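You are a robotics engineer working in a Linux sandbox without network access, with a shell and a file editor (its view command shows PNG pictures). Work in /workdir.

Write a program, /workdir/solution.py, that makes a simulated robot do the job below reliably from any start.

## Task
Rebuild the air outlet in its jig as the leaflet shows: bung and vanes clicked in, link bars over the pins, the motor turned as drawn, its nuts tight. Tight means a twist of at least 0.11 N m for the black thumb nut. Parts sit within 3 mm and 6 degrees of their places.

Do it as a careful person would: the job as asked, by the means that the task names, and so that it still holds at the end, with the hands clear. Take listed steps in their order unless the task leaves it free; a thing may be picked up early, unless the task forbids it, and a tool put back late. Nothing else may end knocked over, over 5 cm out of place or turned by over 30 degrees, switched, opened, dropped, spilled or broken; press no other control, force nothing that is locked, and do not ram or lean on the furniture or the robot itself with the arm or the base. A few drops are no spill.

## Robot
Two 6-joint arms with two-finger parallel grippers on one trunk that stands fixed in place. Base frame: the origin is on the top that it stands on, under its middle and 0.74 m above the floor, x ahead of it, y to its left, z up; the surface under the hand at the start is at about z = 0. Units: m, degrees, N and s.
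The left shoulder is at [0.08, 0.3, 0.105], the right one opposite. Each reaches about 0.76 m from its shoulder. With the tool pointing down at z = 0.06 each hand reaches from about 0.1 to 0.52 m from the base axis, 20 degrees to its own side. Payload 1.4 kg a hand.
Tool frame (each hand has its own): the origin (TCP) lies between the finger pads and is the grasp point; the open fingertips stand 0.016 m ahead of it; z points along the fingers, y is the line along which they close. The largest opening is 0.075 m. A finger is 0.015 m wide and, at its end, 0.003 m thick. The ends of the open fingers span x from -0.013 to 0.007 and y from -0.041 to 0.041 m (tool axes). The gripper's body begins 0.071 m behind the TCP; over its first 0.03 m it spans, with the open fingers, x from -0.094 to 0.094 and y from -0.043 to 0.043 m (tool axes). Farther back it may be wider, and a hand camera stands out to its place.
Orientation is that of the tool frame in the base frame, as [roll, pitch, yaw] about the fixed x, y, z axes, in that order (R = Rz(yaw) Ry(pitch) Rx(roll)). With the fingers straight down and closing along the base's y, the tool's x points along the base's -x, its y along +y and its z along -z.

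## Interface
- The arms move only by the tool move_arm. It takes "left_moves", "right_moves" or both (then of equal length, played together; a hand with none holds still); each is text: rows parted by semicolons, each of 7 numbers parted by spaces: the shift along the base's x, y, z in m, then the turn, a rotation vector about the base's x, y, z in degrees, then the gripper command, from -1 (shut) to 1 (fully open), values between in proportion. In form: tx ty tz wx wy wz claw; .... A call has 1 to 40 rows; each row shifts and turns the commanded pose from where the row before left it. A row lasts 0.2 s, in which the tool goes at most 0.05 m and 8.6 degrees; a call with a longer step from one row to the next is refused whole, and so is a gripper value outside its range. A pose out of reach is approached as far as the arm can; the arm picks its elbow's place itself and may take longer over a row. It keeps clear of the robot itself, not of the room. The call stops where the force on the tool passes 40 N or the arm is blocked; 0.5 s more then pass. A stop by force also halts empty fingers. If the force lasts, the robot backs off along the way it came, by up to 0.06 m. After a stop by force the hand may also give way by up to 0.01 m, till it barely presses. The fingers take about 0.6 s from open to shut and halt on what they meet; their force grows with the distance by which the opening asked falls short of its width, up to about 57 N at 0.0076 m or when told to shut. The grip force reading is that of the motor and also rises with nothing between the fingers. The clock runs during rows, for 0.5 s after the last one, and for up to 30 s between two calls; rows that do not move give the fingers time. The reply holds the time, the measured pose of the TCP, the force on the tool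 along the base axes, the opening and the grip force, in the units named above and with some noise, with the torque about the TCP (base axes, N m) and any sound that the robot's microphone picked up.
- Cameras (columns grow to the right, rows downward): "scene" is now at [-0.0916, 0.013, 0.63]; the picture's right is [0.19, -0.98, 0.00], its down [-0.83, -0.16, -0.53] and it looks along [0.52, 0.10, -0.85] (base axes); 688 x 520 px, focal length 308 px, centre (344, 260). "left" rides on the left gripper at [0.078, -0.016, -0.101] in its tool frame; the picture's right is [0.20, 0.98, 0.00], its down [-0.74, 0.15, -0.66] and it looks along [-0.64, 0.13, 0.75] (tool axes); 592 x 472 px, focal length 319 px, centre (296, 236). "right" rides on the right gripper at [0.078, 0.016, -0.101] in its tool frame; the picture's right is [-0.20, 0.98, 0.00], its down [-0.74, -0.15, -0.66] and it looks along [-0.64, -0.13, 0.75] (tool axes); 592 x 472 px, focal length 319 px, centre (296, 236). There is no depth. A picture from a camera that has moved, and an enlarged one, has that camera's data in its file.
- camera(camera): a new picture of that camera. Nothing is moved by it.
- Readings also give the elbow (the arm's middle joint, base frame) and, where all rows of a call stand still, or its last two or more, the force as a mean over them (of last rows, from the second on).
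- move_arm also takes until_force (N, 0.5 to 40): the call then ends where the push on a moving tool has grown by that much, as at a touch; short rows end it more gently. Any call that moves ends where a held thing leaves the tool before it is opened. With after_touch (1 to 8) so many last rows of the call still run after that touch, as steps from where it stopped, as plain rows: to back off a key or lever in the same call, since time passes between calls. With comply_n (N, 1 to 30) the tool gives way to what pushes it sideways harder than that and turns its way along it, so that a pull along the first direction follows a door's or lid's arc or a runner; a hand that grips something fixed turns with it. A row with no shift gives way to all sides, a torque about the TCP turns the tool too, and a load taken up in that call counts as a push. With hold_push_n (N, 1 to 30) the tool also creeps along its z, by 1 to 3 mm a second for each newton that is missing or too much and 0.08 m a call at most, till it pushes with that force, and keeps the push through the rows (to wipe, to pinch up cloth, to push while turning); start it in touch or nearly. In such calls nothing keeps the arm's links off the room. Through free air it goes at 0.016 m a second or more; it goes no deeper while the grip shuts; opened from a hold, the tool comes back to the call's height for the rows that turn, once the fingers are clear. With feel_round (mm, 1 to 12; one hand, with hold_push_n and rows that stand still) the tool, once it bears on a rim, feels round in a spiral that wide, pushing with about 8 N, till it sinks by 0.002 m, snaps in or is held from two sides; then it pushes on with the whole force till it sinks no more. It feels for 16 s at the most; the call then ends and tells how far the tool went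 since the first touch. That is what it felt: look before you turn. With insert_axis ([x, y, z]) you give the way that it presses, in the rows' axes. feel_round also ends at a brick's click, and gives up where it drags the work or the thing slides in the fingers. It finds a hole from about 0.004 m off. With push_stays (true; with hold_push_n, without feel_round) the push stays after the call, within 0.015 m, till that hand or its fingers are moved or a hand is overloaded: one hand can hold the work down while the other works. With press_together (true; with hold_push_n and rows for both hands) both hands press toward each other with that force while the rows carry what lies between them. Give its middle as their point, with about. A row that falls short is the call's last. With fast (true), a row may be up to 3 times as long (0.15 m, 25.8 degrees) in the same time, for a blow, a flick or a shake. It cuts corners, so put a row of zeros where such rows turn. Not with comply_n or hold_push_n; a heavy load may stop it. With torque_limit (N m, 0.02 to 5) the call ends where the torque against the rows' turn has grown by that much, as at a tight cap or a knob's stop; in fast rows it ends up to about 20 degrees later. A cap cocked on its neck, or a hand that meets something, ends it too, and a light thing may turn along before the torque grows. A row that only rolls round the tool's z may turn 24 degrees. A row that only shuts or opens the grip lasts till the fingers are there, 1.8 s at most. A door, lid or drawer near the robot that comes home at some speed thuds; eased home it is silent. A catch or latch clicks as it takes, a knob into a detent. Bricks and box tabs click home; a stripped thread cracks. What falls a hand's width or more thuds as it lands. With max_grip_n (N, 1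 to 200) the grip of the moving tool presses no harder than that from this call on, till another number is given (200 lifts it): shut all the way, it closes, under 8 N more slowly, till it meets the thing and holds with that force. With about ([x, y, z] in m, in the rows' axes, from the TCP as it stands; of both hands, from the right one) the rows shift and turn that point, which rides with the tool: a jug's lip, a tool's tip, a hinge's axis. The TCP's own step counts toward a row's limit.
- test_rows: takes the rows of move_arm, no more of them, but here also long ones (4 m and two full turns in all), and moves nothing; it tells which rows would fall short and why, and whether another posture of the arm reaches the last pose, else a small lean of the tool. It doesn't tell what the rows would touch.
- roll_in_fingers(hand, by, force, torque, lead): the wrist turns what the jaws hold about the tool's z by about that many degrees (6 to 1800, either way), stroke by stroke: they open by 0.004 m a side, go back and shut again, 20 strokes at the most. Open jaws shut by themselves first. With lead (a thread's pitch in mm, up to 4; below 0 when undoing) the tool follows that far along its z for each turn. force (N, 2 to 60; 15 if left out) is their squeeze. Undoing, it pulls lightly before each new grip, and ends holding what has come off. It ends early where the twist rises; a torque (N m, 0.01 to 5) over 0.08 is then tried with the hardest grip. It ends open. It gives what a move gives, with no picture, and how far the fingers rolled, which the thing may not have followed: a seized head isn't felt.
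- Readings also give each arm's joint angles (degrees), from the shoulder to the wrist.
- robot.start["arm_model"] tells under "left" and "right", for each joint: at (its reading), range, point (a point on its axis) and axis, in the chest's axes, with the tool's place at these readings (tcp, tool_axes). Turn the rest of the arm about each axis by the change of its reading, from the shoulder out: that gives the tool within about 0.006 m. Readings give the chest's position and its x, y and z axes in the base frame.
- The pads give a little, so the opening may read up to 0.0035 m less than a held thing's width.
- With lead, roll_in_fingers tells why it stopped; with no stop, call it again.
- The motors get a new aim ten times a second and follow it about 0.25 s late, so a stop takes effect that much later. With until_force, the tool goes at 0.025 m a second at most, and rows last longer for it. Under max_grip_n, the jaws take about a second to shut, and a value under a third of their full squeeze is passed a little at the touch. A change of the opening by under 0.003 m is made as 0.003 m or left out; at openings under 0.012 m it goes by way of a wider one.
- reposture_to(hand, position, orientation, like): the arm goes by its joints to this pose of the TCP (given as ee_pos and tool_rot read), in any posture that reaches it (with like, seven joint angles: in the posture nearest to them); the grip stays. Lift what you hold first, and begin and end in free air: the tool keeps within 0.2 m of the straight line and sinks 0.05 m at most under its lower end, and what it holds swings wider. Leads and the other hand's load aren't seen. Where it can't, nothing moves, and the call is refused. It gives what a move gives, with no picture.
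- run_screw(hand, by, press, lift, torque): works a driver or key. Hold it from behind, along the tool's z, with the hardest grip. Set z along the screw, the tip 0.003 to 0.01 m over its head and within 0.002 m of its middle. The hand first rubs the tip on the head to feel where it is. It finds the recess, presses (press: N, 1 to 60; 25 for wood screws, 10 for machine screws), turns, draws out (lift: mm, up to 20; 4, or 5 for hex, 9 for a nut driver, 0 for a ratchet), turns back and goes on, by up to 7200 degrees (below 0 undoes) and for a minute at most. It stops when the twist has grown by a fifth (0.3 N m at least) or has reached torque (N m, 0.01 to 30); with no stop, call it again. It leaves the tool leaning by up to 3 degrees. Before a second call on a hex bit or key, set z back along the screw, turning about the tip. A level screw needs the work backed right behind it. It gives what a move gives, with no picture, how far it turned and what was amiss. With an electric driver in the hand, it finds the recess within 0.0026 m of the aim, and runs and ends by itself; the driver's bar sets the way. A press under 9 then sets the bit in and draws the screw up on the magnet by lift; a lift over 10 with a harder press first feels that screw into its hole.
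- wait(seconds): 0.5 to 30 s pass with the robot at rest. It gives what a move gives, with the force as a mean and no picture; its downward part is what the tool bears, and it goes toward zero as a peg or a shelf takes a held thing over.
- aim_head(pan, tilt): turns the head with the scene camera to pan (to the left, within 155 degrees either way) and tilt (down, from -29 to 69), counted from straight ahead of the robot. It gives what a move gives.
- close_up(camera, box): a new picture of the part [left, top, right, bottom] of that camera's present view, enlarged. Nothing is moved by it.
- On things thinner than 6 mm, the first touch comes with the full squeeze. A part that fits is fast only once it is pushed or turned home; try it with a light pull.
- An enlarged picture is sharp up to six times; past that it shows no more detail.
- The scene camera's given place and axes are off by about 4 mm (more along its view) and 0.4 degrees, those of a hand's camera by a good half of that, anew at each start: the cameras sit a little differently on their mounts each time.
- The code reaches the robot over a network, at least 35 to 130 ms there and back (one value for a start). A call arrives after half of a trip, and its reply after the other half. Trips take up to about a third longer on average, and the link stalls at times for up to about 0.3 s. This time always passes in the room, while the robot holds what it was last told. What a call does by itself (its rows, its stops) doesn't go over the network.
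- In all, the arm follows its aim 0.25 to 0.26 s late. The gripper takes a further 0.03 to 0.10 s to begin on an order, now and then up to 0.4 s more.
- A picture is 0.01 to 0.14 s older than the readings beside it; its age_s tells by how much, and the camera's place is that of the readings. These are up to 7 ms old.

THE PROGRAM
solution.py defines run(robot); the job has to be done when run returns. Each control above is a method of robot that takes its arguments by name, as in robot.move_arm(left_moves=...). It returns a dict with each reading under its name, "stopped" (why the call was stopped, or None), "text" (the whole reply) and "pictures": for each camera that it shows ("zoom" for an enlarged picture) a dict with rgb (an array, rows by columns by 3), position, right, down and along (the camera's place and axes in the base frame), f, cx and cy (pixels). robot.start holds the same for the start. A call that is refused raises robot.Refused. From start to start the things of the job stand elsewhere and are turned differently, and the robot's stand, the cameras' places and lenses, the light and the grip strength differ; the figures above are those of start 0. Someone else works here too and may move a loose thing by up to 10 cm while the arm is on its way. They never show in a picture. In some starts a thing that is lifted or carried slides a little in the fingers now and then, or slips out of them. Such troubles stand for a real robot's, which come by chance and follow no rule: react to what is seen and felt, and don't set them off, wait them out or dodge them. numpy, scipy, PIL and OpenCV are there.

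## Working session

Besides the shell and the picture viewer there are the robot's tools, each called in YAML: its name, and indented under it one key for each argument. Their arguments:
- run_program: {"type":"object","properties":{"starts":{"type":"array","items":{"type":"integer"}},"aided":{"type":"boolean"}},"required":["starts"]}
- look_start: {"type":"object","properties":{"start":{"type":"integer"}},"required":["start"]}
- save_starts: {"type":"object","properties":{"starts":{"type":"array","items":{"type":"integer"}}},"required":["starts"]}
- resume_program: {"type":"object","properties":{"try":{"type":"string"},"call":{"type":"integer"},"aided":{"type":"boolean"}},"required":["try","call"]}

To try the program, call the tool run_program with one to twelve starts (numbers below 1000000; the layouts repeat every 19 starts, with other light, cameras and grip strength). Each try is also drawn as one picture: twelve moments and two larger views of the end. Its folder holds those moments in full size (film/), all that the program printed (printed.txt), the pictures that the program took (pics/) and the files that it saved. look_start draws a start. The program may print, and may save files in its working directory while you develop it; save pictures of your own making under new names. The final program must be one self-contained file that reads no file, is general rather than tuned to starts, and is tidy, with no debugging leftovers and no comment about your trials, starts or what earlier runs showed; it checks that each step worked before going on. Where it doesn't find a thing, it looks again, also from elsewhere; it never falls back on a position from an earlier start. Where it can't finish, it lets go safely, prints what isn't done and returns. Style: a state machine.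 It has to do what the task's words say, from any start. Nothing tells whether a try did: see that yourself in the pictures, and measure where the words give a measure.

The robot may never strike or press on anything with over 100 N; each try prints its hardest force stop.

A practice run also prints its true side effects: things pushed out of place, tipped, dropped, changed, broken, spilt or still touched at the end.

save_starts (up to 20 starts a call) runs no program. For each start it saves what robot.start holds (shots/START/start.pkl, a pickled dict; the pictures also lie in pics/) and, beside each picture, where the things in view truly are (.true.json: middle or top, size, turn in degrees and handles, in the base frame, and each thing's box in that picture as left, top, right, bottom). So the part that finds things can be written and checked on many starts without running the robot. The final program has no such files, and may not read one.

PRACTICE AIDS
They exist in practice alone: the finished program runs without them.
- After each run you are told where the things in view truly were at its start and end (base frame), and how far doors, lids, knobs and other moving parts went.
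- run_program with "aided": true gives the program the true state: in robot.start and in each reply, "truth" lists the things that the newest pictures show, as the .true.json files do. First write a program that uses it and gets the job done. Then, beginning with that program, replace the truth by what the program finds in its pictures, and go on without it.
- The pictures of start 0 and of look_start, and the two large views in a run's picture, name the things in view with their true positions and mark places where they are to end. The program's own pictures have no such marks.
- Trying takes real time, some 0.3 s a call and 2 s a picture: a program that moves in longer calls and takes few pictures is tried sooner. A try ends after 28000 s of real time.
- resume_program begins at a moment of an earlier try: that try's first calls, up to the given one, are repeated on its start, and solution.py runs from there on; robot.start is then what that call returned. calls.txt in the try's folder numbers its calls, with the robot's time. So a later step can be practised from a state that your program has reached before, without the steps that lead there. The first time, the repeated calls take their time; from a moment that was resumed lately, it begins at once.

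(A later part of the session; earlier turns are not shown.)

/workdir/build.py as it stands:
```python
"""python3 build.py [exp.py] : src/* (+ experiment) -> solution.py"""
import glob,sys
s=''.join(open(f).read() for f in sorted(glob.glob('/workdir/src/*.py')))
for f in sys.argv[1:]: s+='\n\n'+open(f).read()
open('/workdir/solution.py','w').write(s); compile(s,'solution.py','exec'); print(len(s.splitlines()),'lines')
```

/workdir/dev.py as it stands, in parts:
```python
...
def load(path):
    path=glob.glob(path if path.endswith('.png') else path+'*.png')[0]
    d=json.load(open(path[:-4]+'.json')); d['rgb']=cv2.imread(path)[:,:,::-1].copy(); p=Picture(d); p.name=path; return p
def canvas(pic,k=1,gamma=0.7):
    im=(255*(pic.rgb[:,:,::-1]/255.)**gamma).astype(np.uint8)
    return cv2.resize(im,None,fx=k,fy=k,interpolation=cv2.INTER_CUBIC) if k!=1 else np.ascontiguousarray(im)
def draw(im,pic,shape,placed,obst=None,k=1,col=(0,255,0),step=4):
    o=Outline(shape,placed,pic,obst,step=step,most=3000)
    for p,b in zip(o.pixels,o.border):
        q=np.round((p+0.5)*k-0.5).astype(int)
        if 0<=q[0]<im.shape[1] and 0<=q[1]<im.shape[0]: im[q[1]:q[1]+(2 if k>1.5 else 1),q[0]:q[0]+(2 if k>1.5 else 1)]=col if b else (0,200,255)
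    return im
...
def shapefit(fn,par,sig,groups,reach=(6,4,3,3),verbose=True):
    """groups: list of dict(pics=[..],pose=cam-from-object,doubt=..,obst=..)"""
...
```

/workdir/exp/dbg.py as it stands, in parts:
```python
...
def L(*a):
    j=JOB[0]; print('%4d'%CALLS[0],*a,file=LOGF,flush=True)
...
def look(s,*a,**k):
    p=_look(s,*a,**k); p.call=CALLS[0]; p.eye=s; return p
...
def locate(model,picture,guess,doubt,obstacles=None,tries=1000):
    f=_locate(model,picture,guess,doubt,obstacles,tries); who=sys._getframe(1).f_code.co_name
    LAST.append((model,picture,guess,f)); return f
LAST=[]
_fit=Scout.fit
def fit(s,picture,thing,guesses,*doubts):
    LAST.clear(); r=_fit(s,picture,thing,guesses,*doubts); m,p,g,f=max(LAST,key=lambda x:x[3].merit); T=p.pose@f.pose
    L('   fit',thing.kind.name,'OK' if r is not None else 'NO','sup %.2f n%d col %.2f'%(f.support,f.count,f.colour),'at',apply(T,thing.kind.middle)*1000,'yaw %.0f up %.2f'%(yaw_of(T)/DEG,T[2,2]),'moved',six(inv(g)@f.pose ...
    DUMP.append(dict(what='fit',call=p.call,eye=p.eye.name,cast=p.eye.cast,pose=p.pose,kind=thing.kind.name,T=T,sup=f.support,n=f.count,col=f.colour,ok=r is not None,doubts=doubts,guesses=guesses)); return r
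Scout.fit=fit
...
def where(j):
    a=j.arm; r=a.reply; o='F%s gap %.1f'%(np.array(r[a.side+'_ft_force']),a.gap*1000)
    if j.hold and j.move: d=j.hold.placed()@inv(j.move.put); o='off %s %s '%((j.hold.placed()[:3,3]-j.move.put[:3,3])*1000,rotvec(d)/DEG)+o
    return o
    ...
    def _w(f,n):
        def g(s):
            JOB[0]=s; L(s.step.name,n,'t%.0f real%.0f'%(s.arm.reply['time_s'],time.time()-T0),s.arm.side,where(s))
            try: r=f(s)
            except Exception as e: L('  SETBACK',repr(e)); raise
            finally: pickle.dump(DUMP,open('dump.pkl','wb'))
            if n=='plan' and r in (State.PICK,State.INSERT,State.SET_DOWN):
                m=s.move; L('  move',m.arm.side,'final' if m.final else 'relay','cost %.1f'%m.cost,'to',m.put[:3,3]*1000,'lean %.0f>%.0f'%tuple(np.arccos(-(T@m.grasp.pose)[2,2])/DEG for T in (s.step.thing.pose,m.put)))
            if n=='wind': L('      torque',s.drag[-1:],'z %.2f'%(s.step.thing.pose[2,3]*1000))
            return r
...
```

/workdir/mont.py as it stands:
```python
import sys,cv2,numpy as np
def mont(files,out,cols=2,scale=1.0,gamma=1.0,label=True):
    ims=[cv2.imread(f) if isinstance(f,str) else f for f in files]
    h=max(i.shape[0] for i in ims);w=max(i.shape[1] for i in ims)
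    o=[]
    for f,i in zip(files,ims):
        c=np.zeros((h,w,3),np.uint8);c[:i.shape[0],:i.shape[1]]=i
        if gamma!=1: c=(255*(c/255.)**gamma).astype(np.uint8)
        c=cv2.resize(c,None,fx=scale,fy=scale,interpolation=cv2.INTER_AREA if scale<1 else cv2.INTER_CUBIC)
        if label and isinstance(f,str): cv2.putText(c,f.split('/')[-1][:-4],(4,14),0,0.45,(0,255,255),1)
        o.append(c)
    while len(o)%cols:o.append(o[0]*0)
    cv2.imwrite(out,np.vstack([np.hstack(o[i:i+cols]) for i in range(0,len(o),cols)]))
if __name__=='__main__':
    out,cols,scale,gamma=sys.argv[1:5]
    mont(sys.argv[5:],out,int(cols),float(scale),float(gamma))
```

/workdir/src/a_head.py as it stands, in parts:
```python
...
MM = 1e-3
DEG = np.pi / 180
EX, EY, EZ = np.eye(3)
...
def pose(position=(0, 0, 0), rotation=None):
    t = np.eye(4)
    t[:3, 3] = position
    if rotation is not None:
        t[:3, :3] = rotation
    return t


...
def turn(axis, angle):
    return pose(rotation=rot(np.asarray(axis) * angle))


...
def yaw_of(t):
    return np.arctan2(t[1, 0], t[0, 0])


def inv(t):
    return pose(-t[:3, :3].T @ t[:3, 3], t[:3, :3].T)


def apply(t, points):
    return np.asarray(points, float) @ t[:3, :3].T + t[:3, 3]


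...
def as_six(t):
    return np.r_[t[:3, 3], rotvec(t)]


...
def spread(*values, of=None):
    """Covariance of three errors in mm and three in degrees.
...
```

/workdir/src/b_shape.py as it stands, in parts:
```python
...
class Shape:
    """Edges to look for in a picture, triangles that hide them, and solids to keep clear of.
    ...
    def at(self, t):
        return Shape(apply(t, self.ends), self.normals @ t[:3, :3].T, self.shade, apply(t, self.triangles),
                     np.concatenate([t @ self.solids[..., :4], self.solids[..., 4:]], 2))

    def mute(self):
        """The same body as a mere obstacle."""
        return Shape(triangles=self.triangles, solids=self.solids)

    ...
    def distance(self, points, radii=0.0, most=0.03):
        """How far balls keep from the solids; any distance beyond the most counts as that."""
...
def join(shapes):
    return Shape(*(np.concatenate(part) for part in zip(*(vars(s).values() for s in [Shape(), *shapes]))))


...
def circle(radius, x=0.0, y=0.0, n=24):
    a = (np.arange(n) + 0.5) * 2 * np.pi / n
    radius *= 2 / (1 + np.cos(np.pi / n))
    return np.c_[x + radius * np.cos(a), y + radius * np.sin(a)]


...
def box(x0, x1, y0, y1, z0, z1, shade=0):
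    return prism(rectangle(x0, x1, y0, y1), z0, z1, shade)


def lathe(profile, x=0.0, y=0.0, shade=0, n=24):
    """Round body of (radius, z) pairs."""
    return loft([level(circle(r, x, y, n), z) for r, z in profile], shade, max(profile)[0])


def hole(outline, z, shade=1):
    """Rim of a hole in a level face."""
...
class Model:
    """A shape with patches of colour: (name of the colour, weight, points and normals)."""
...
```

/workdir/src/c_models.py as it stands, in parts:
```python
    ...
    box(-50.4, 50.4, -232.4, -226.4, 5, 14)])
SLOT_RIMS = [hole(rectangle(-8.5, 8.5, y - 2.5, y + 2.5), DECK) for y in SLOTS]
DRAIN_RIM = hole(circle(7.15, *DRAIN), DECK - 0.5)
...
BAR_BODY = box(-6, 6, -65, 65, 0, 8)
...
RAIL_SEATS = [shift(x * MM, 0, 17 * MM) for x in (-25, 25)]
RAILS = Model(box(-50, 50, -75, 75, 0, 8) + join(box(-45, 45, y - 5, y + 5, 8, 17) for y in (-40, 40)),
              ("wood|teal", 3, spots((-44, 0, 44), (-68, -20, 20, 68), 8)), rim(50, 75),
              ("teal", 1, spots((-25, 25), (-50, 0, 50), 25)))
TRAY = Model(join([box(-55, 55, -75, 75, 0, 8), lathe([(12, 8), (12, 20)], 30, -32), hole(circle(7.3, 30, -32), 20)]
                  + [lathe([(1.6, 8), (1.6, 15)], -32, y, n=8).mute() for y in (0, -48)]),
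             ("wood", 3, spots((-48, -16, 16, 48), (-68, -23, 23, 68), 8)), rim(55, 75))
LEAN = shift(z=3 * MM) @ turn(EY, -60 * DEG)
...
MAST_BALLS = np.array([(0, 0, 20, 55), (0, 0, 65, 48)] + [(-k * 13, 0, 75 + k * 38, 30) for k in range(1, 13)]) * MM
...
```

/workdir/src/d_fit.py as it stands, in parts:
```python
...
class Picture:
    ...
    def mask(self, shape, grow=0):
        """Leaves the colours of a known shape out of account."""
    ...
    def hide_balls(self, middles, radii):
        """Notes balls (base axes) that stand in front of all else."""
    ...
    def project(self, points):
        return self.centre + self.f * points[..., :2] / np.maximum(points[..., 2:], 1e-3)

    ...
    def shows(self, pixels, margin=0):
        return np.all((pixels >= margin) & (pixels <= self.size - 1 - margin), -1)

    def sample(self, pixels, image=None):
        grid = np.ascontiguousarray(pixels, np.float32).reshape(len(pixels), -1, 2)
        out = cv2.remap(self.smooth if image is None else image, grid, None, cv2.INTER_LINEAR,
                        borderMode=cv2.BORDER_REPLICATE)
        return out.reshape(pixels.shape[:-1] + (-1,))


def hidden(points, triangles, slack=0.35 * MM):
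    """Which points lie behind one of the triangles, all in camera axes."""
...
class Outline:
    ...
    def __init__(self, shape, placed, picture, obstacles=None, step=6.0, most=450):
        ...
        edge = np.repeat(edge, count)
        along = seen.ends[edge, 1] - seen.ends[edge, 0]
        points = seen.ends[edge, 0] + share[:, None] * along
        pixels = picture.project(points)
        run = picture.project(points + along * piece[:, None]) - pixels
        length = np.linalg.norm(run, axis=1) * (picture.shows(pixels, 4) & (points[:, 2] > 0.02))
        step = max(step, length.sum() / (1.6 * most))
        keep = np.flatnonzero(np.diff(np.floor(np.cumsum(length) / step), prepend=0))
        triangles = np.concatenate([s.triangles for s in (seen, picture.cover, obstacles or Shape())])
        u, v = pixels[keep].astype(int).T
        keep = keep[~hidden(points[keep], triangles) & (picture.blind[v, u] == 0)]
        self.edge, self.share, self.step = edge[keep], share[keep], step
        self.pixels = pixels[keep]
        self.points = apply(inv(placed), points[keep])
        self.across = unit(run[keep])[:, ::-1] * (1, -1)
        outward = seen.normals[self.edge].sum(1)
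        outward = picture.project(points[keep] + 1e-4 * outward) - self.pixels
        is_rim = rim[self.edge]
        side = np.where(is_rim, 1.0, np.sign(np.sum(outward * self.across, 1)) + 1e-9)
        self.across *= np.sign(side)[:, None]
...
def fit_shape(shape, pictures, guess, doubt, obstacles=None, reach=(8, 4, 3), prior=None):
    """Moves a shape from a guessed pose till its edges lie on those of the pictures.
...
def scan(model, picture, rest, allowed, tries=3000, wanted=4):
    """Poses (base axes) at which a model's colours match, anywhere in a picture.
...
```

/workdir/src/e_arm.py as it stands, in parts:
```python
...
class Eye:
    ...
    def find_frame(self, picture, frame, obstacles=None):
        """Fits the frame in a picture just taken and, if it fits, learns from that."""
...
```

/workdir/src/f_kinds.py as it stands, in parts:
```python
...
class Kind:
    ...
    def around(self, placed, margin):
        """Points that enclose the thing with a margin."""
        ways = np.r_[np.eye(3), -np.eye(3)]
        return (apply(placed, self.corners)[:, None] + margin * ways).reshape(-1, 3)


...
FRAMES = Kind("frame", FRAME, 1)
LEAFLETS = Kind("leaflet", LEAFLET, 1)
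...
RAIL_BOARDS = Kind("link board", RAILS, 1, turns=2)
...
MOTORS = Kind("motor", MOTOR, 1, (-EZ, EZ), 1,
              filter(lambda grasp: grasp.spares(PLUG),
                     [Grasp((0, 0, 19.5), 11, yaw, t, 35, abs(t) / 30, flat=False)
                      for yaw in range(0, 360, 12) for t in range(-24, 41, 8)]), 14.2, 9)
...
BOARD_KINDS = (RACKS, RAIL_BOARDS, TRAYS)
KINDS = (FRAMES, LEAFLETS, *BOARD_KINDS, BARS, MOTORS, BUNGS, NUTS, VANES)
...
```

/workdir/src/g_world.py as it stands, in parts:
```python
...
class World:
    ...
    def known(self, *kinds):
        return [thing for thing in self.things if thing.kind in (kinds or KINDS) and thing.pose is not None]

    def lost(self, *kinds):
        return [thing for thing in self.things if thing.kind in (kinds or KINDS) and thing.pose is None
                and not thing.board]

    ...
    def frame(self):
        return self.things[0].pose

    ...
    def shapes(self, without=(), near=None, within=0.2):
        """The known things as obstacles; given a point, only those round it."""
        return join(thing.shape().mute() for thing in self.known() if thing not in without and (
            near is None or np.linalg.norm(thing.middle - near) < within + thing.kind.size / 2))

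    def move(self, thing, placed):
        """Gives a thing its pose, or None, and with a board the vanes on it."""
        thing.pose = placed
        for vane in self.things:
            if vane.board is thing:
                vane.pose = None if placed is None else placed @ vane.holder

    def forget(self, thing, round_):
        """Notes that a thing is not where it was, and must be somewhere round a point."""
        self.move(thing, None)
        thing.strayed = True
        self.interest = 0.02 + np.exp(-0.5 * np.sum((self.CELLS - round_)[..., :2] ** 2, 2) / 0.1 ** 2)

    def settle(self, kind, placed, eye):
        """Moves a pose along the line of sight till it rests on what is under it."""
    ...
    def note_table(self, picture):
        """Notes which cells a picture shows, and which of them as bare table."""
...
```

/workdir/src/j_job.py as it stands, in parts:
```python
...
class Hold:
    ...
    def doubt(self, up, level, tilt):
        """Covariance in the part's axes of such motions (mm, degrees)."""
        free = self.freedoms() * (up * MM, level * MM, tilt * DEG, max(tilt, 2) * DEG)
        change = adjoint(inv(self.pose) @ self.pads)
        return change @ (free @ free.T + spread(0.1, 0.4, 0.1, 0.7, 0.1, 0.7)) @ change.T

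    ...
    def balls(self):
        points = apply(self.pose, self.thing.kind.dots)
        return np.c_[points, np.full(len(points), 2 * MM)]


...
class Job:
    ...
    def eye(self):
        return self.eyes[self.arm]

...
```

View /workdir/tmp/m.png

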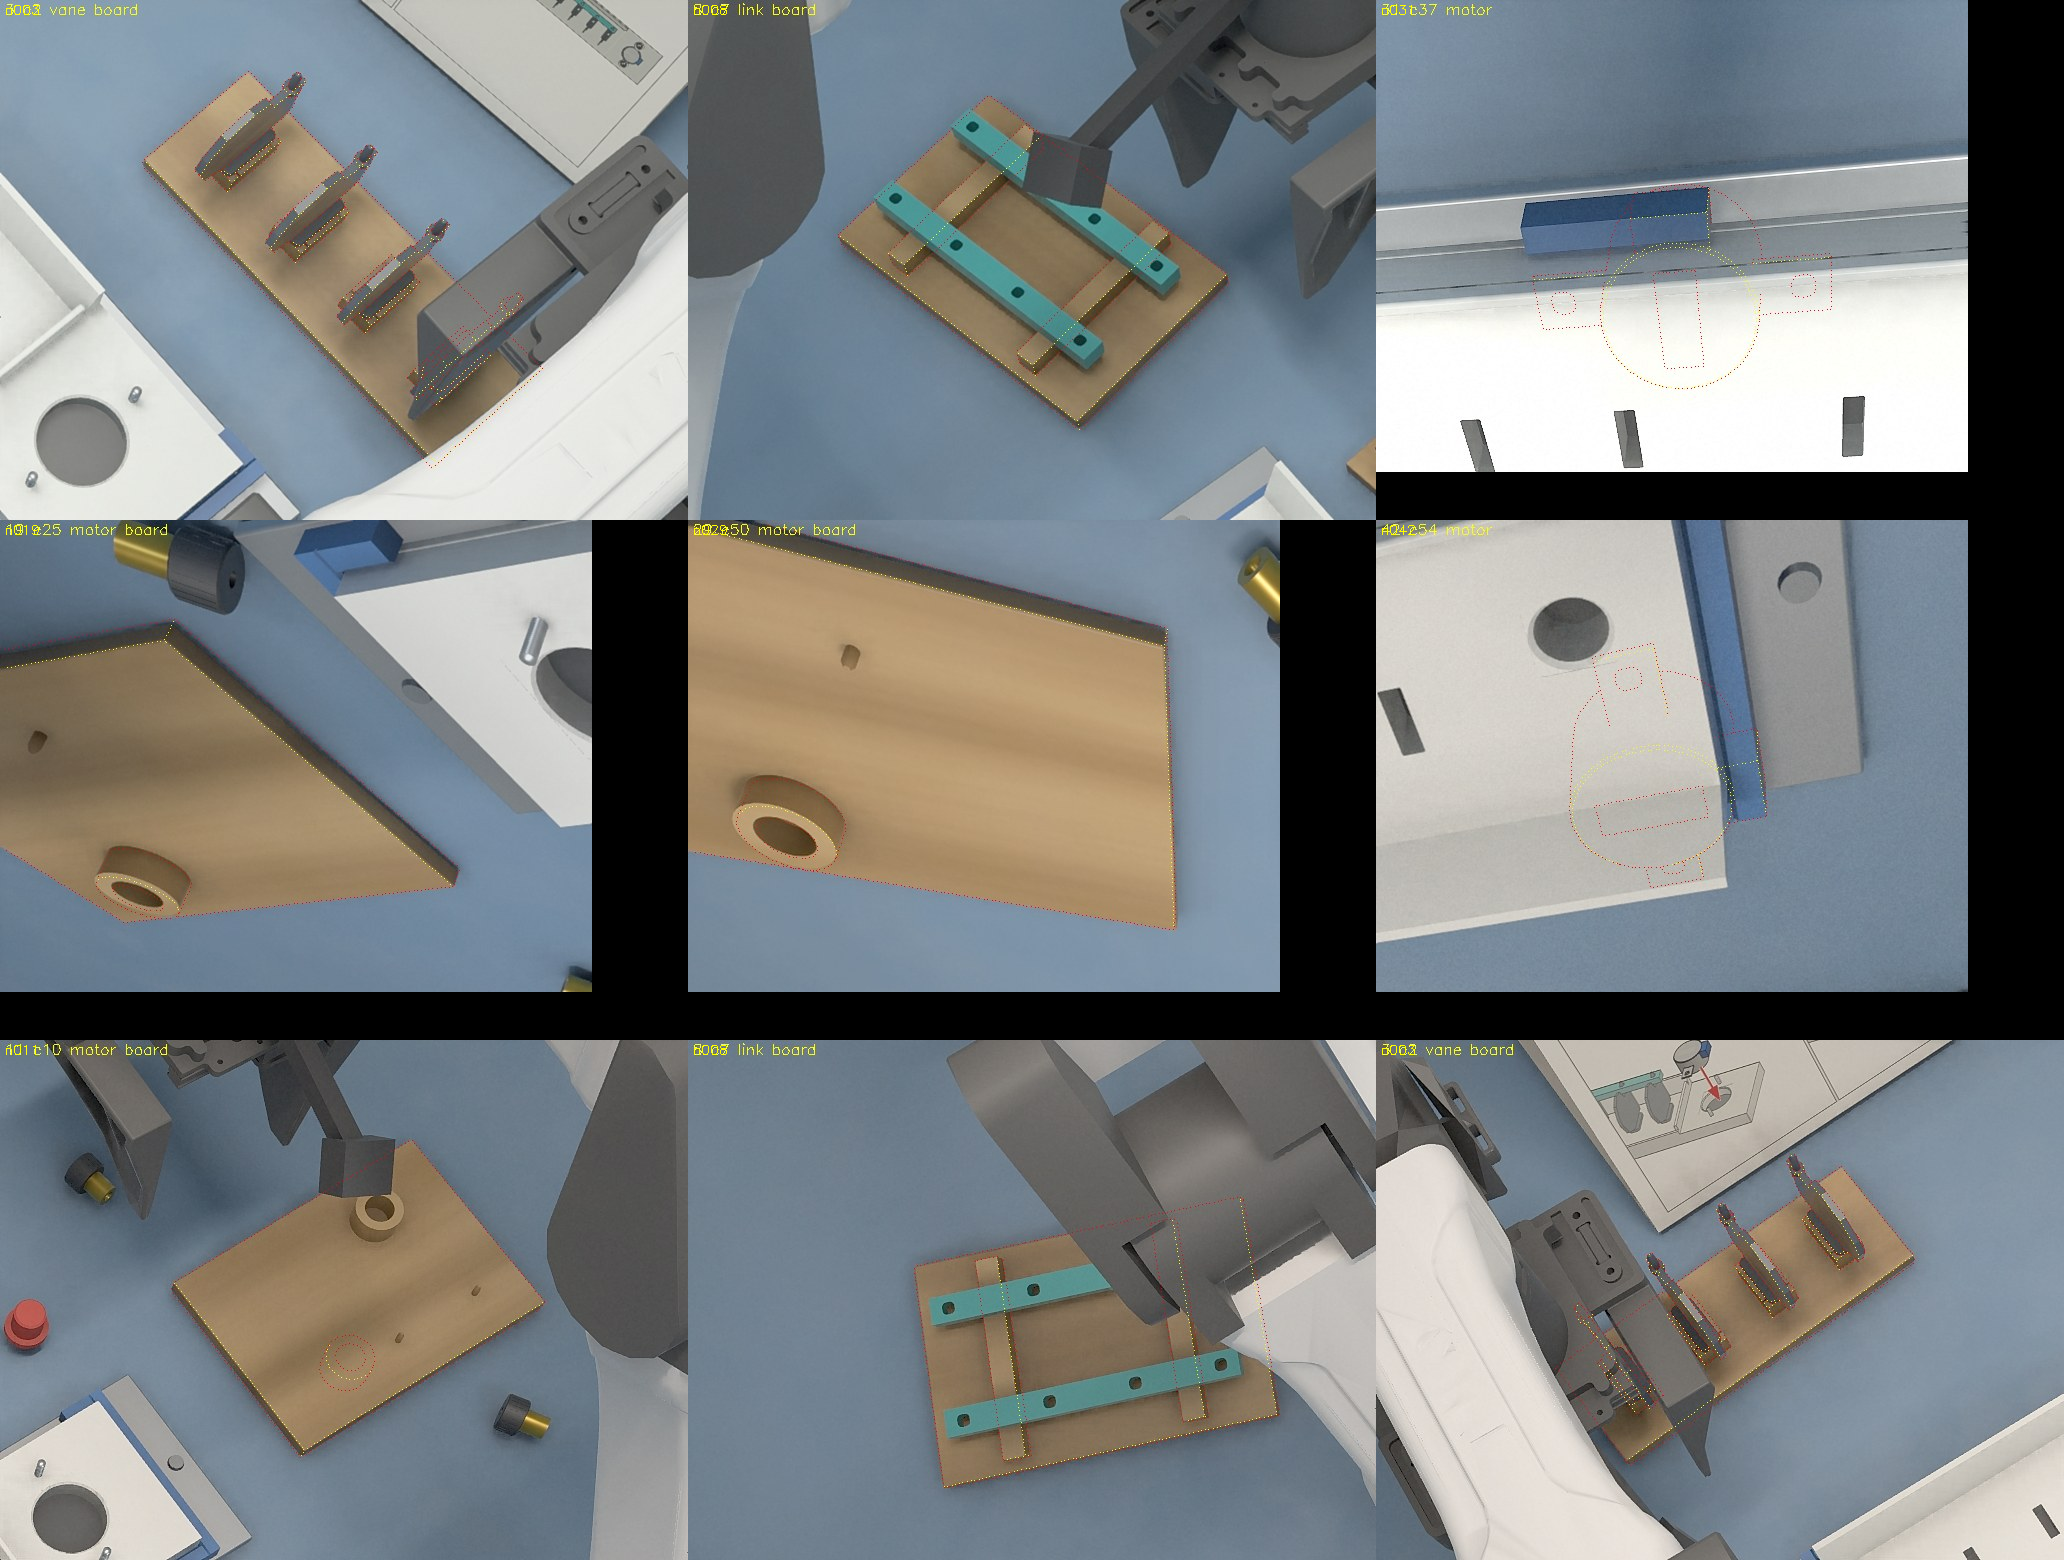

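```bash
cd /workdir && sed -n 80,120p dev.py; ls runs/020_start7/pics | head -8; cat > tmp/tray.py <<'E'
from dev import *
D=pickle.load(open('runs/020_start7/dump.pkl','rb'))
def pic(run,d):
    f=sorted(glob.glob('runs/%s/pics/%03d_*.png'%(run,d['call'])))[0]; p=load(f); p.pose=d['pose']; p.tints-=np.float32(d['cast']); return p
G=[]
for d in D:
    if d['what']=='fit' and d['kind']=='motor board' and d['call'] in (25,38,50):
        p=pic('020_start7',d); G.append(dict(pics=[p],pose=inv(p.pose)@d['T'],doubt=spread(5,5,5,2,2,2)))
def fn(p): return join([box(-p['a'],p['a'],-p['b'],p['b'],0,8), lathe([(p['r'], 8), (p['r'], p['h'])], p['x'], p['y']), hole(circle(p['ri'], p['x'], p['y']), p['h'])])
r=shapefit(fn,dict(a=55,b=75,r=12,h=20,x=30,y=-32,ri=7.3),{'*':2,'b':0},G,reach=(8,6,4,3,3))
print(r)
E
PYTHONPATH=. python3 tmp/tray.py 2>&1 | tail; python3 mont.py tmp/m.png 2 1 1 runs/020_start[6789]/leaf.png
```

```text
        if best is None or sc[i]>best[0]:
            c=o.pixels.mean(0); a,b=unit(pic.ray(c)),unit(pic.ray(c+d[i]))
            best=(sc[i],pose(rotation=rot(np.cross(a,b)))@T)
    return best[1]
def robust(sh,p,T,doubt,reach=60,turns=(-4,-2,0,2,4),scales=(0.94,1,1.06),obst=None):
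    best=None
    for s in scales:
        G=T.copy(); G[:3,3]*=s
        G=coarse(sh,p,G,obst,reach=reach,turns=turns)
        f=fit_shape(sh,[p],G,doubt,obst,reach=(14,10,6,4,3))
        if best is None or f.support>best.support: best=f
    return best
def crop(im,pic,T,half=130,k=1,P=(0,0,0)):
    c=((pic.project(apply(T,np.array(P)*MM))+.5)*k).astype(int); im=cv2.copyMakeBorder(im,400,400,400,400,0); c+=400
    return im[c[1]-half:c[1]+half,c[0]-half:c[0]+half]
000_left.json
000_left.png
000_right.json
000_right.png
000_scene.json
000_scene.png
001_scene.json
001_scene.png
Traceback (most recent call last):
  File "/workdir/tmp/tray.py", line 1, in <module>
    from dev import *
  File "/workdir/dev.py", line 2, in <module>
    import numpy as np, cv2
ModuleNotFoundError: No module named 'cv2'
```

View /workdir/tmp/m.png

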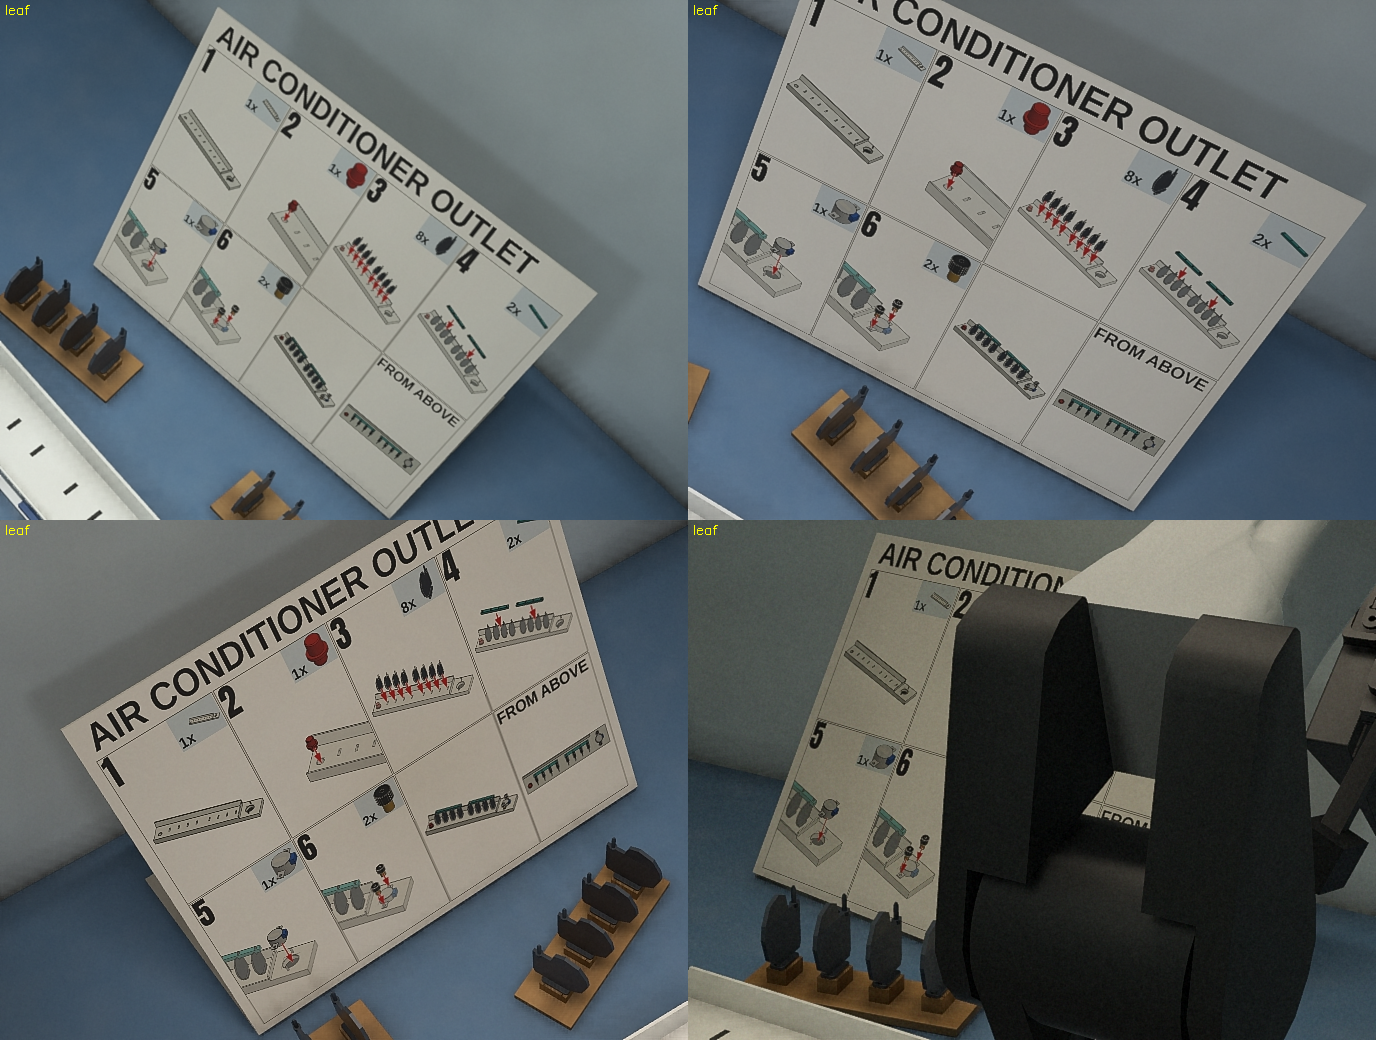

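```bash
cd /workdir && echo $PYTHONPATH; cat > tmp/c.py <<'E'
import cv2,numpy as np
B={6:(90,180,270,360),7:(10,170,230,390),8:(170,300,430,520),9:(60,210,260,410)}
o=[]
for n,(a,b,c,d) in B.items():
    im=cv2.imread('runs/020_start%d/leaf.png'%n)[b:d,a:c]; im=im/np.percentile(im,90,axis=(0,1))*230
    o.append(cv2.resize(np.clip(im,0,255).astype(np.uint8),(700,700),interpolation=cv2.INTER_CUBIC))
cv2.imwrite('tmp/m.png',np.vstack([np.hstack(o[:2]),np.hstack(o[2:])]))
E
python3 tmp/c.py; cp tmp/tray.py t1.py; python3 t1.py | tail
```

```text
  File "/workdir/t1.py", line 8, in <module>
    p=pic('020_start7',d); G.append(dict(pics=[p],pose=inv(p.pose)@d['T'],doubt=spread(5,5,5,2,2,2)))
  File "/workdir/t1.py", line 4, in pic
    f=sorted(glob.glob('runs/%s/pics/%03d_*.png'%(run,d['call'])))[0]; p=load(f); p.pose=d['pose']; p.tints-=np.float32(d['cast']); return p
      ~~~~~~~~~~~~~~~~~~~~~~~~~~~~~~~~~~~~~~~~~~~~~~~~~~~~~~~~~~~~^^^
IndexError: list index out of range
```

View /workdir/tmp/m.png

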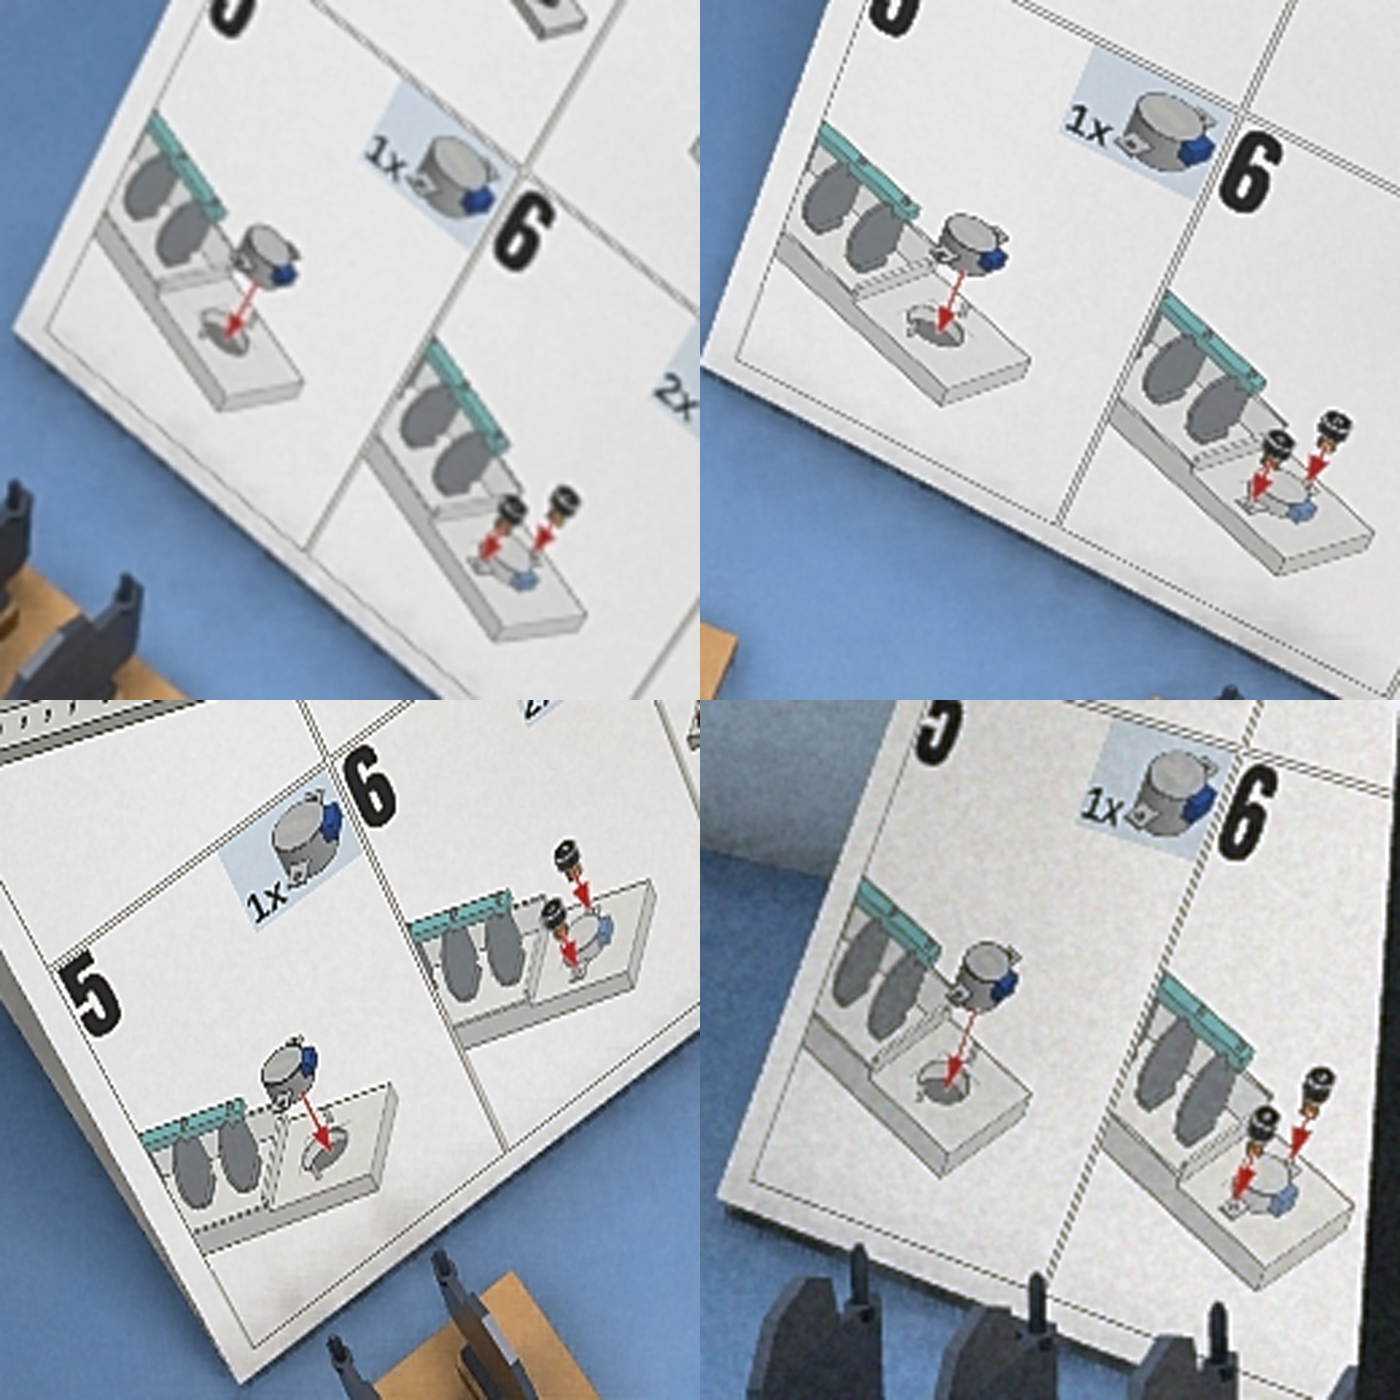

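```bash
cd /workdir && ls runs/020_start7/pics | grep png | tr '\n' ' '; head -30 runs/020_start7/calls.txt | cut -c1-150
```

```text
000_left.png 000_right.png 000_scene.png 001_scene.png 002_zoom.png 003_zoom.png 004_zoom.png 005_zoom.png 006_zoom.png 007_zoom.png 009_zoom.png 010_zoom.png 011_zoom.png 012_zoom.png 013_zoom.png 016_zoom.png 018_zoom.png 019_scene.png 020_zoom.png 021_zoom.png 022_zoom.png 023_zoom.png 024_zoom.png 027_left.png 028_zoom.png 029_zoom.png 030_zoom.png 033_left.png 034_zoom.png 035_zoom.png 038_left.png 039_zoom.png 040_zoom.png 043_left.png 044_zoom.png 045_zoom.png 049_right.png 052_right.png 053_zoom.png 056_right.png 059_right.png 060_zoom.png 061_zoom.png 062_zoom.png 065_right.png 066_zoom.png 067_zoom.png 068_zoom.png 073_left.png 076_left.png 079_left.png 083_right.png 085_right.png 086_zoom.png 088_zoom.png 093_zoom.png 1 0.1 s camera
2 1.5 s close_up
3 2.3 s close_up
4 3.2 s close_up
5 4.0 s close_up
6 4.6 s close_up
7 5.4 s close_up
8 6.0 s close_up
9 6.9 s close_up
10 7.7 s close_up
11 8.6 s close_up
12 9.2 s close_up
13 13.4 s move_arm
14 13.5 s close_up
15 17.5 s move_arm
16 17.6 s close_up
17 17.9 s camera
18 18.1 s close_up
19 19.0 s close_up
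20 19.8 s close_up
21 20.6 s close_up
22 21.2 s close_up
23 26.6 s move_arm
24 26.7 s camera
25 27.5 s close_up
26 28.3 s close_up
27 28.8 s close_up
28 34.2 s move_arm
29 34.3 s camera
30 34.9 s close_up
```

```bash
cd /workdir && cat runs/020_start7/pics/028_zoom.json; df -h /workdir | tail -1; du -sh runs; grep -c -E "camera|close_up" runs/020_start7/calls.txt; ls runs/020_start7/pics | grep -c png
```

```text
{"position": [0.107, 0.0464, 0.2695], "right": [0.1592, 0.9843, -0.0766], "down": [0.442, -0.0016, 0.897], "along": [0.8828, -0.1766, -0.4354], "f": 1245.2, "cx": 1154.6, "cy": 686.5, "age_s": 0.045}/dev/vda        252G  2.3G   79G   3% /
572M	runs
53
56
```

```bash
cd /workdir && cat >> dev.py <<'E'
_PM={}
def pic(run,d):
    """picture of a dump entry (or call number) of a run"""
    if run not in _PM:
        calls=[int(l.split()[0]) for l in open('/workdir/runs/%s/calls.txt'%run) if l.split()[-1] in('camera','close_up')]
        fs=sorted((f for f in glob.glob('/workdir/runs/%s/pics/*.png'%run) if not os.path.basename(f).startswith('000')),key=lambda f:int(os.path.basename(f).split('_')[0]))
        _PM[run]=dict(zip(calls,fs))
    if not isinstance(d,dict): return load(_PM[run][d])
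    p=load(_PM[run][d['call']]); p.pose=d['pose']; p.tints-=np.float32(d['cast']); return p
def dump(run): return pickle.load(open('/workdir/runs/%s/dump.pkl'%run,'rb'))
E
cat > t1.py <<'E'
from dev import *
D=dump('020_start7')
G=[]
for d in D:
    if d['what']=='fit' and d['kind']=='motor board' and d['call'] in (25,38,50):
        p=pic('020_start7',d); G.append(dict(pics=[p],pose=inv(p.pose)@d['T'],doubt=spread(5,5,5,2,2,2)))
def fn(p): return join([box(-p['a'],p['a'],-p['b'],p['b'],0,8), lathe([(p['r'], 8), (p['r'], p['h'])], p['x'], p['y']), hole(circle(p['ri'], p['x'], p['y']), p['h'])])
r=shapefit(fn,dict(a=55,b=75,r=12,h=20,x=30,y=-32,ri=7.3),{'*':2,'b':0},G,reach=(12,8,6,4,3,3))
print(r)
o=[]
for g in G:
    p=g['pics'][0]; o.append(draw(canvas(p),p,fn(r),g['pose'])); print(fit_shape(fn(r),[p],g['pose'],spread(5,5,5,2,2,2)).support)
mont(o,'tmp/m.png',3)
E
python3 t1.py | tail
```

```text
rms 0.44 inl 0.7 a=55.48(0.23) r=12.17(0.07) h=19.62(0.10) x=28.97(0.17) y=-31.13(0.25) ri=7.40(0.09)
{'a': np.float64(55.481453718798484), 'b': 75, 'r': np.float64(12.168757444121795), 'h': np.float64(19.61519819222836), 'x': np.float64(28.969552872682467), 'y': np.float64(-31.129560684709947), 'ri': np.float64(7.395579226622369)}
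0.9578059071729957
0.8730964467005076
0.8678571428571429
```

```bash
cd /workdir && python3 - <<'E'
import re
def sub(f,a,b,n=1):
    s=open(f).read(); assert s.count(a)>=1,(f,a); open(f,'w').write(s.replace(a,b,n))
sub('src/c_models.py','''TRAY = Model(join([box(-55, 55, -75, 75, 0, 8), lathe([(12, 8), (12, 20)], 30, -32), hole(circle(7.3, 30, -32), 20)]
''','''COLLAR = (29.1, -31.2)
TRAY = Model(join([box(-55.4, 55.4, -75, 75, 0, 8), lathe([(12.1, 8), (12.1, 19.7)], *COLLAR),
                   hole(circle(7.4, *COLLAR), 19.7)]
''')
sub('src/c_models.py','''RAILS = Model(box(-50, 50, -75, 75, 0, 8) + join(box(-45, 45, y - 5, y + 5, 8, 17) for y in (-40, 40)),
''','''RAILS = Model(box(-50, 50, -75, 75, 0, 8) + join(box(-45, 45, y - 5, y + 5, 8, 17) for y in (-40, 40)),
''')
sub('src/c_models.py','''SLOT_RIMS =''','''JIG_RIM = join([box(*x, -232, 232, 5, 14) for x in ((-51, -43), (43, 51))]
               + [box(-51, 51, *y, 5, 14) for y in ((-233, -225), (225, 233))])
SLOT_RIMS =''')
sub('src/d_fit.py','''    def sample(self, pixels, image=None):''','''    def sees(self, points, obstacles):
        """Which points are in the picture with nothing in front of them."""
        pixels = self.project(points)
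        u, v = np.clip(pixels, 0, self.size - 1).astype(int).T
        return (self.shows(pixels) & (self.blind[v, u] == 0)
                & ~hidden(points, (self.cover + (obstacles or Shape())).triangles))

    def sample(self, pixels, image=None):''')
sub('src/d_fit.py','''        triangles = np.concatenate([s.triangles for s in (seen, picture.cover, obstacles or Shape())])
        u, v = pixels[keep].astype(int).T
        keep = keep[~hidden(points[keep], triangles) & (picture.blind[v, u] == 0)]
''','''        keep = keep[picture.sees(points[keep], seen + (obstacles or Shape()))]
''')
E
cat > src/i_scout.py <<'E'



# -------------------------------------------------------------------- finding things

class Scout:
    """Finds things in the cameras' pictures and keeps the world up to date."""

    def __init__(self, world, arms):
        self.world, self.arms = world, arms

    def hide_robot(self, picture):
        for middles, radii in [arm.balls() for arm in self.arms] + [(MAST_BALLS[:, :3], MAST_BALLS[:, 3])]:
            picture.hide_balls(middles, radii)
        return picture

    def obstacles(self, picture, thing, placed):
        """What may hide a thing, in the camera's axes."""
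        company = [other for other in self.world.things if thing in (other, other.board)]
        shape = self.world.shapes(company, apply(placed, thing.kind.middle))
        if thing.kind is RAIL_BOARDS:
            shape += join(BAR_BODY.mute().at(placed @ seat) for seat in RAIL_SEATS)
        return shape.at(inv(picture.pose))

    def take_bearings(self, eye, picture, without=()):
        """Corrects an arm's calibration by the frame, if its picture shows that."""
        if self.world.frame is None:
            return False
        obstacles = self.world.shapes([self.world.things[0], *without], self.world.frame[:3, 3], 0.05)
        return eye.find_frame(picture, self.world.frame, obstacles.at(inv(picture.pose)))

    def fit(self, picture, thing, guesses, doubts, share):
        """The best pose of a thing near one of some guesses, or None unless a share of it is seen there."""
        kind, model, to_camera = thing.kind, self.world.model(thing), inv(picture.pose)
        best, placed = None, None
        for guess in guesses:
            obstacles = self.obstacles(picture, thing, guess)
            fit = locate(model, picture, to_camera @ guess, kind.doubt(guess, *doubts), obstacles)
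            fit.share = picture.sees(apply(fit.pose, kind.dots), obstacles).mean()
            fit.merit -= fit.share < share
            if best is None or fit.merit > best.merit:
                best, placed = fit, picture.pose @ fit.pose
                if kind.round:
                    placed = placed @ turn(EZ, -as_six(inv(guess) @ placed)[5])
        return placed if best.share >= share and self.trusts(kind, best) else None

    @staticmethod
    def trusts(kind, fit):
        return fit.support > (0.6 if kind is MOTORS else 0.78) and fit.count >= 20 and fit.support + fit.colour > 1.05

    def check(self, eye, thing, margin, *doubts, flip=False):
        """Looks whether a thing is near where it is thought to be, and notes just where."""
        whole = thing.board or thing
        picture = eye.look((whole if flip else thing).kind.around((whole if flip else thing).pose, margin))
        if thing.fitted:
            self.take_bearings(eye, picture)
        guesses = [whole.pose]
        if flip and len(whole.kind.symmetries) == 1:
            guesses.append(pose(whole.middle) @ turn(EZ, np.pi) @ pose(-whole.middle) @ whole.pose)
        placed = self.fit(picture, whole, guesses, doubts, 0.1)
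        if placed is not None:
            self.world.move(whole, placed)
        return placed is not None

    def survey(self, eye):
        """Takes a picture and looks all over it for what is missing.  Tells whether it shows the frame."""
        world, picture = self.world, eye.look()
        framed = eye.arm and self.take_bearings(eye, picture)
        world.note_table(self.hide_robot(picture))
        in_view = picture.covered
        for kind in KINDS:
            for thing in world.lost(kind):
                grounds = (*BOARD_KINDS, FRAMES) if thing.strayed else BOARD_KINDS
                others = [other.shape() for other in world.known() if not (kind.grasps and other.kind in grounds)]
                others += [JIG_RIM.at(other.pose) for other in world.known(FRAMES)]
                picture.covered = in_view.copy()
                picture.mask(join(others).at(inv(picture.pose)), 4 * MM)
                if not self.spot(eye, picture, thing):
                    break
        return framed

    def spot(self, eye, picture, thing):
        """Scans a picture for a thing's colours, and takes a closer look at the likeliest places."""
        world, kind = self.world, thing.kind
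        rests = kind.rests if thing.strayed else kind.rests[:1]
        found = [hit for rest in rests for hit in scan(world.model(thing), picture, rest, world.inside)]
        found = [guess for score, guess in sorted(found, key=lambda hit: -hit[0])[:12] if score > 0.45]
        for _ in range(3):
            if not found:
                break
            middle = apply(found[0], kind.middle)
            same = [np.linalg.norm(apply(guess, kind.middle) - middle) < 0.4 * kind.size for guess in found]
            guesses = [guess for guess, near in zip(found, same) if near][:4]
            found = [guess for guess, near in zip(found, same) if not near]
            close = picture if kind.size > 0.3 else self.hide_robot(eye.look(kind.around(guesses[0], 0.03), 5))
            width = 3 + 40 * kind.size
            placed = self.fit(close, thing, guesses, (width, width, 4, 1, 1, 3 + 0.3 / kind.size),
                              0.4 if kind.size > 0.3 else 0.7)
            if placed is not None and world.admit(thing, world.settle(kind, placed, picture.pose[:3, 3])):
                return True
        return False
E
python3 - <<'E'
def sub(f,a,b,n=1):
    s=open(f).read(); assert s.count(a)>=1,(f,a); open(f,'w').write(s.replace(a,b,n))
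sub('/workdir/src/g_world.py','''    def forget(self, thing, round_):''','''    def admit(self, thing, placed):
        """Puts a thing where it was seen, unless another stands there.  Parts within a board were misjudged."""
        kind = thing.kind
        shape, middle = kind.model.shape.at(placed), apply(placed, kind.middle)
        if any(np.linalg.norm(other.middle - middle) < min(0.025 + 0.1 * kind.size, 0.035)
               for other in self.known(kind)):
            return False
        rivals = [other for other in self.known() if not other.board
                  and min(shape.distance(apply(other.pose, other.kind.dots)).min(),
                          other.shape().distance(apply(placed, kind.dots)).min()) < -3 * MM]
        if kind.grasps and rivals:
            return False
        for other in rivals:
            if not other.fitted and other.kind is not FRAMES:
                self.move(other, None)
        self.move(thing, placed)
        return True

    def forget(self, thing, round_):''')
sub('/workdir/exp/dbg.py','''def fit(s,picture,thing,guesses,*doubts):
    LAST.clear(); r=_fit(s,picture,thing,guesses,*doubts);''','''def fit(s,picture,thing,guesses,doubts,share):
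    LAST.clear(); r=_fit(s,picture,thing,guesses,doubts,share);''')
sub('/workdir/exp/dbg.py',"""'sup %.2f n%d col %.2f'%(f.support,f.count,f.colour)""","""'sup %.2f n%d col %.2f sh %.2f'%(f.support,f.count,f.colour,f.share)""")
sub('/workdir/exp/dbg.py',"col=f.colour,","col=f.colour,share=f.share,strayed=thing.strayed,state=STATE[0],holders=[v.holder for v in s.world.things if v.board is thing],obst=[(t.kind.name,t.pose) for t in s.world.known() if t is not thing and t.board is not thing],gap=p.eye.arm and p.eye.arm.gap,mount=p.eye.arm and p.eye.mount,")
sub('/workdir/exp/dbg.py',"JOB[0]=s; L(","JOB[0]=s; STATE[0]=n; L(")
sub('/workdir/exp/dbg.py',"LAST=[]","LAST=[]; STATE=[None]")
sub('/workdir/exp/dbg.py',"""            if n=='wind':""","""            if n=='survey':
                for t in s.world.things:
                    if not t.board: L('WORLD',t.kind.name,None if t.pose is None else (t.middle*1000,round(yaw_of(t.pose)/DEG)))
                l=s.world.known(LEAFLETS)
                if l: cv2.imwrite('leaf.png',s.scene.look(apply(l[0].pose@LEAN,np.array([(0,210,0),(130,210,0),(0,0,0),(130,0,0)])*MM),6).rgb[:,:,::-1])
            if n=='wind':""")
E
cat mock.py | head -60; python3 build.py exp/dbg.py
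```

```text
"""python3 mock.py start : runs solution.py on a kinematic stand-in (start pictures only)"""
import sys,pickle,runpy,numpy as np
from scipy.spatial.transform import Rotation as Ro
import dev as D
class Mock:
    class Refused(Exception): pass
    def __init__(s,n):
        s.start=pickle.load(open('/workdir/shots/%d/start.pkl'%n,'rb')); s.c={h:D.Chain(s.start,h) for h in('left','right')}
        s.q={h:np.radians(s.start[h+'_joint angles'])[D.Chain.USED] for h in s.c}; s.home={h:c.tool(s.q[h]) for h,c in s.c.items()}; s.aim=dict(s.home); s.g={h:1. for h in s.c}; s.t=0
    def reply(s):
        r=dict(stopped=None,text='',time_s=s.t,pictures={})
        for h,c in s.c.items():
            T=c.tool(s.q[h]); r[h+'_ee_pos']=T[:3,3].round(4); r[h+'_tool_rot']=Ro.from_matrix(T[:3,:3]).as_euler('xyz',degrees=True).round(1)
            r[h+'_joint angles']=list(np.insert(np.degrees(s.q[h]),2,0).round(1)); r[h+'_finger_gap']=(s.g[h]+1)*.0375; r[h+'_ft_force']=[0,0,0]; r[h+'_finger_force']=0; r[h+'_wrist_torque']=[0,0,0]
        return r
    def step(s,h):
        c,ok=s.c[h].solve(s.aim[h])
        if ok<-1e-3: print('MOCK unreachable',h,s.aim[h][:3,3])
        s.q[h]=np.clip(s.q[h],c-D.Arm.BAND*1.1,c+D.Arm.BAND*1.1)
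    def move_arm(s,**k):
        for h in s.c:
            rows=k.get(h+'_moves')
            if not rows: continue
            rows=np.array([r.split() for r in rows.split(';')],float); assert len(rows)<=40
            for r in rows:
                assert np.linalg.norm(r[:3])<=.05 and np.linalg.norm(r[3:6])<=8.6,r
                s.aim[h]=D.pose(s.aim[h][:3,3]+r[:3],D.rot(np.radians(r[3:6]))@s.aim[h][:3,:3]); s.g[h]=r[6]; s.step(h); s.t+=.2
        return s.reply()
    def reposture_to(s,hand,position,orientation,like=None):
        s.aim[hand]=D.pose(position,Ro.from_euler('xyz',orientation,degrees=True).as_matrix()); s.step(hand); return s.reply()
    def camera(s,camera):
        p=dict(s.start['pictures'][camera])
        if camera in s.c:
            T=s.c[camera].tool(s.q[camera])@D.inv(s.home[camera])@D.Picture(p).pose
            p.update(position=T[:3,3],right=T[:3,0],down=T[:3,1],along=T[:3,2])
        return dict(pictures={camera:p})
    def close_up(s,camera,box): return dict(pictures={'zoom':s.camera(camera)['pictures'][camera]})
    def __getattr__(s,n): return lambda **k:s.reply()
if __name__=='__main__':
    import os; os.chdir('/workdir/tmp'); runpy.run_path('/workdir/solution.py')['run'](Mock(int(sys.argv[1])))
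2198 lines
```

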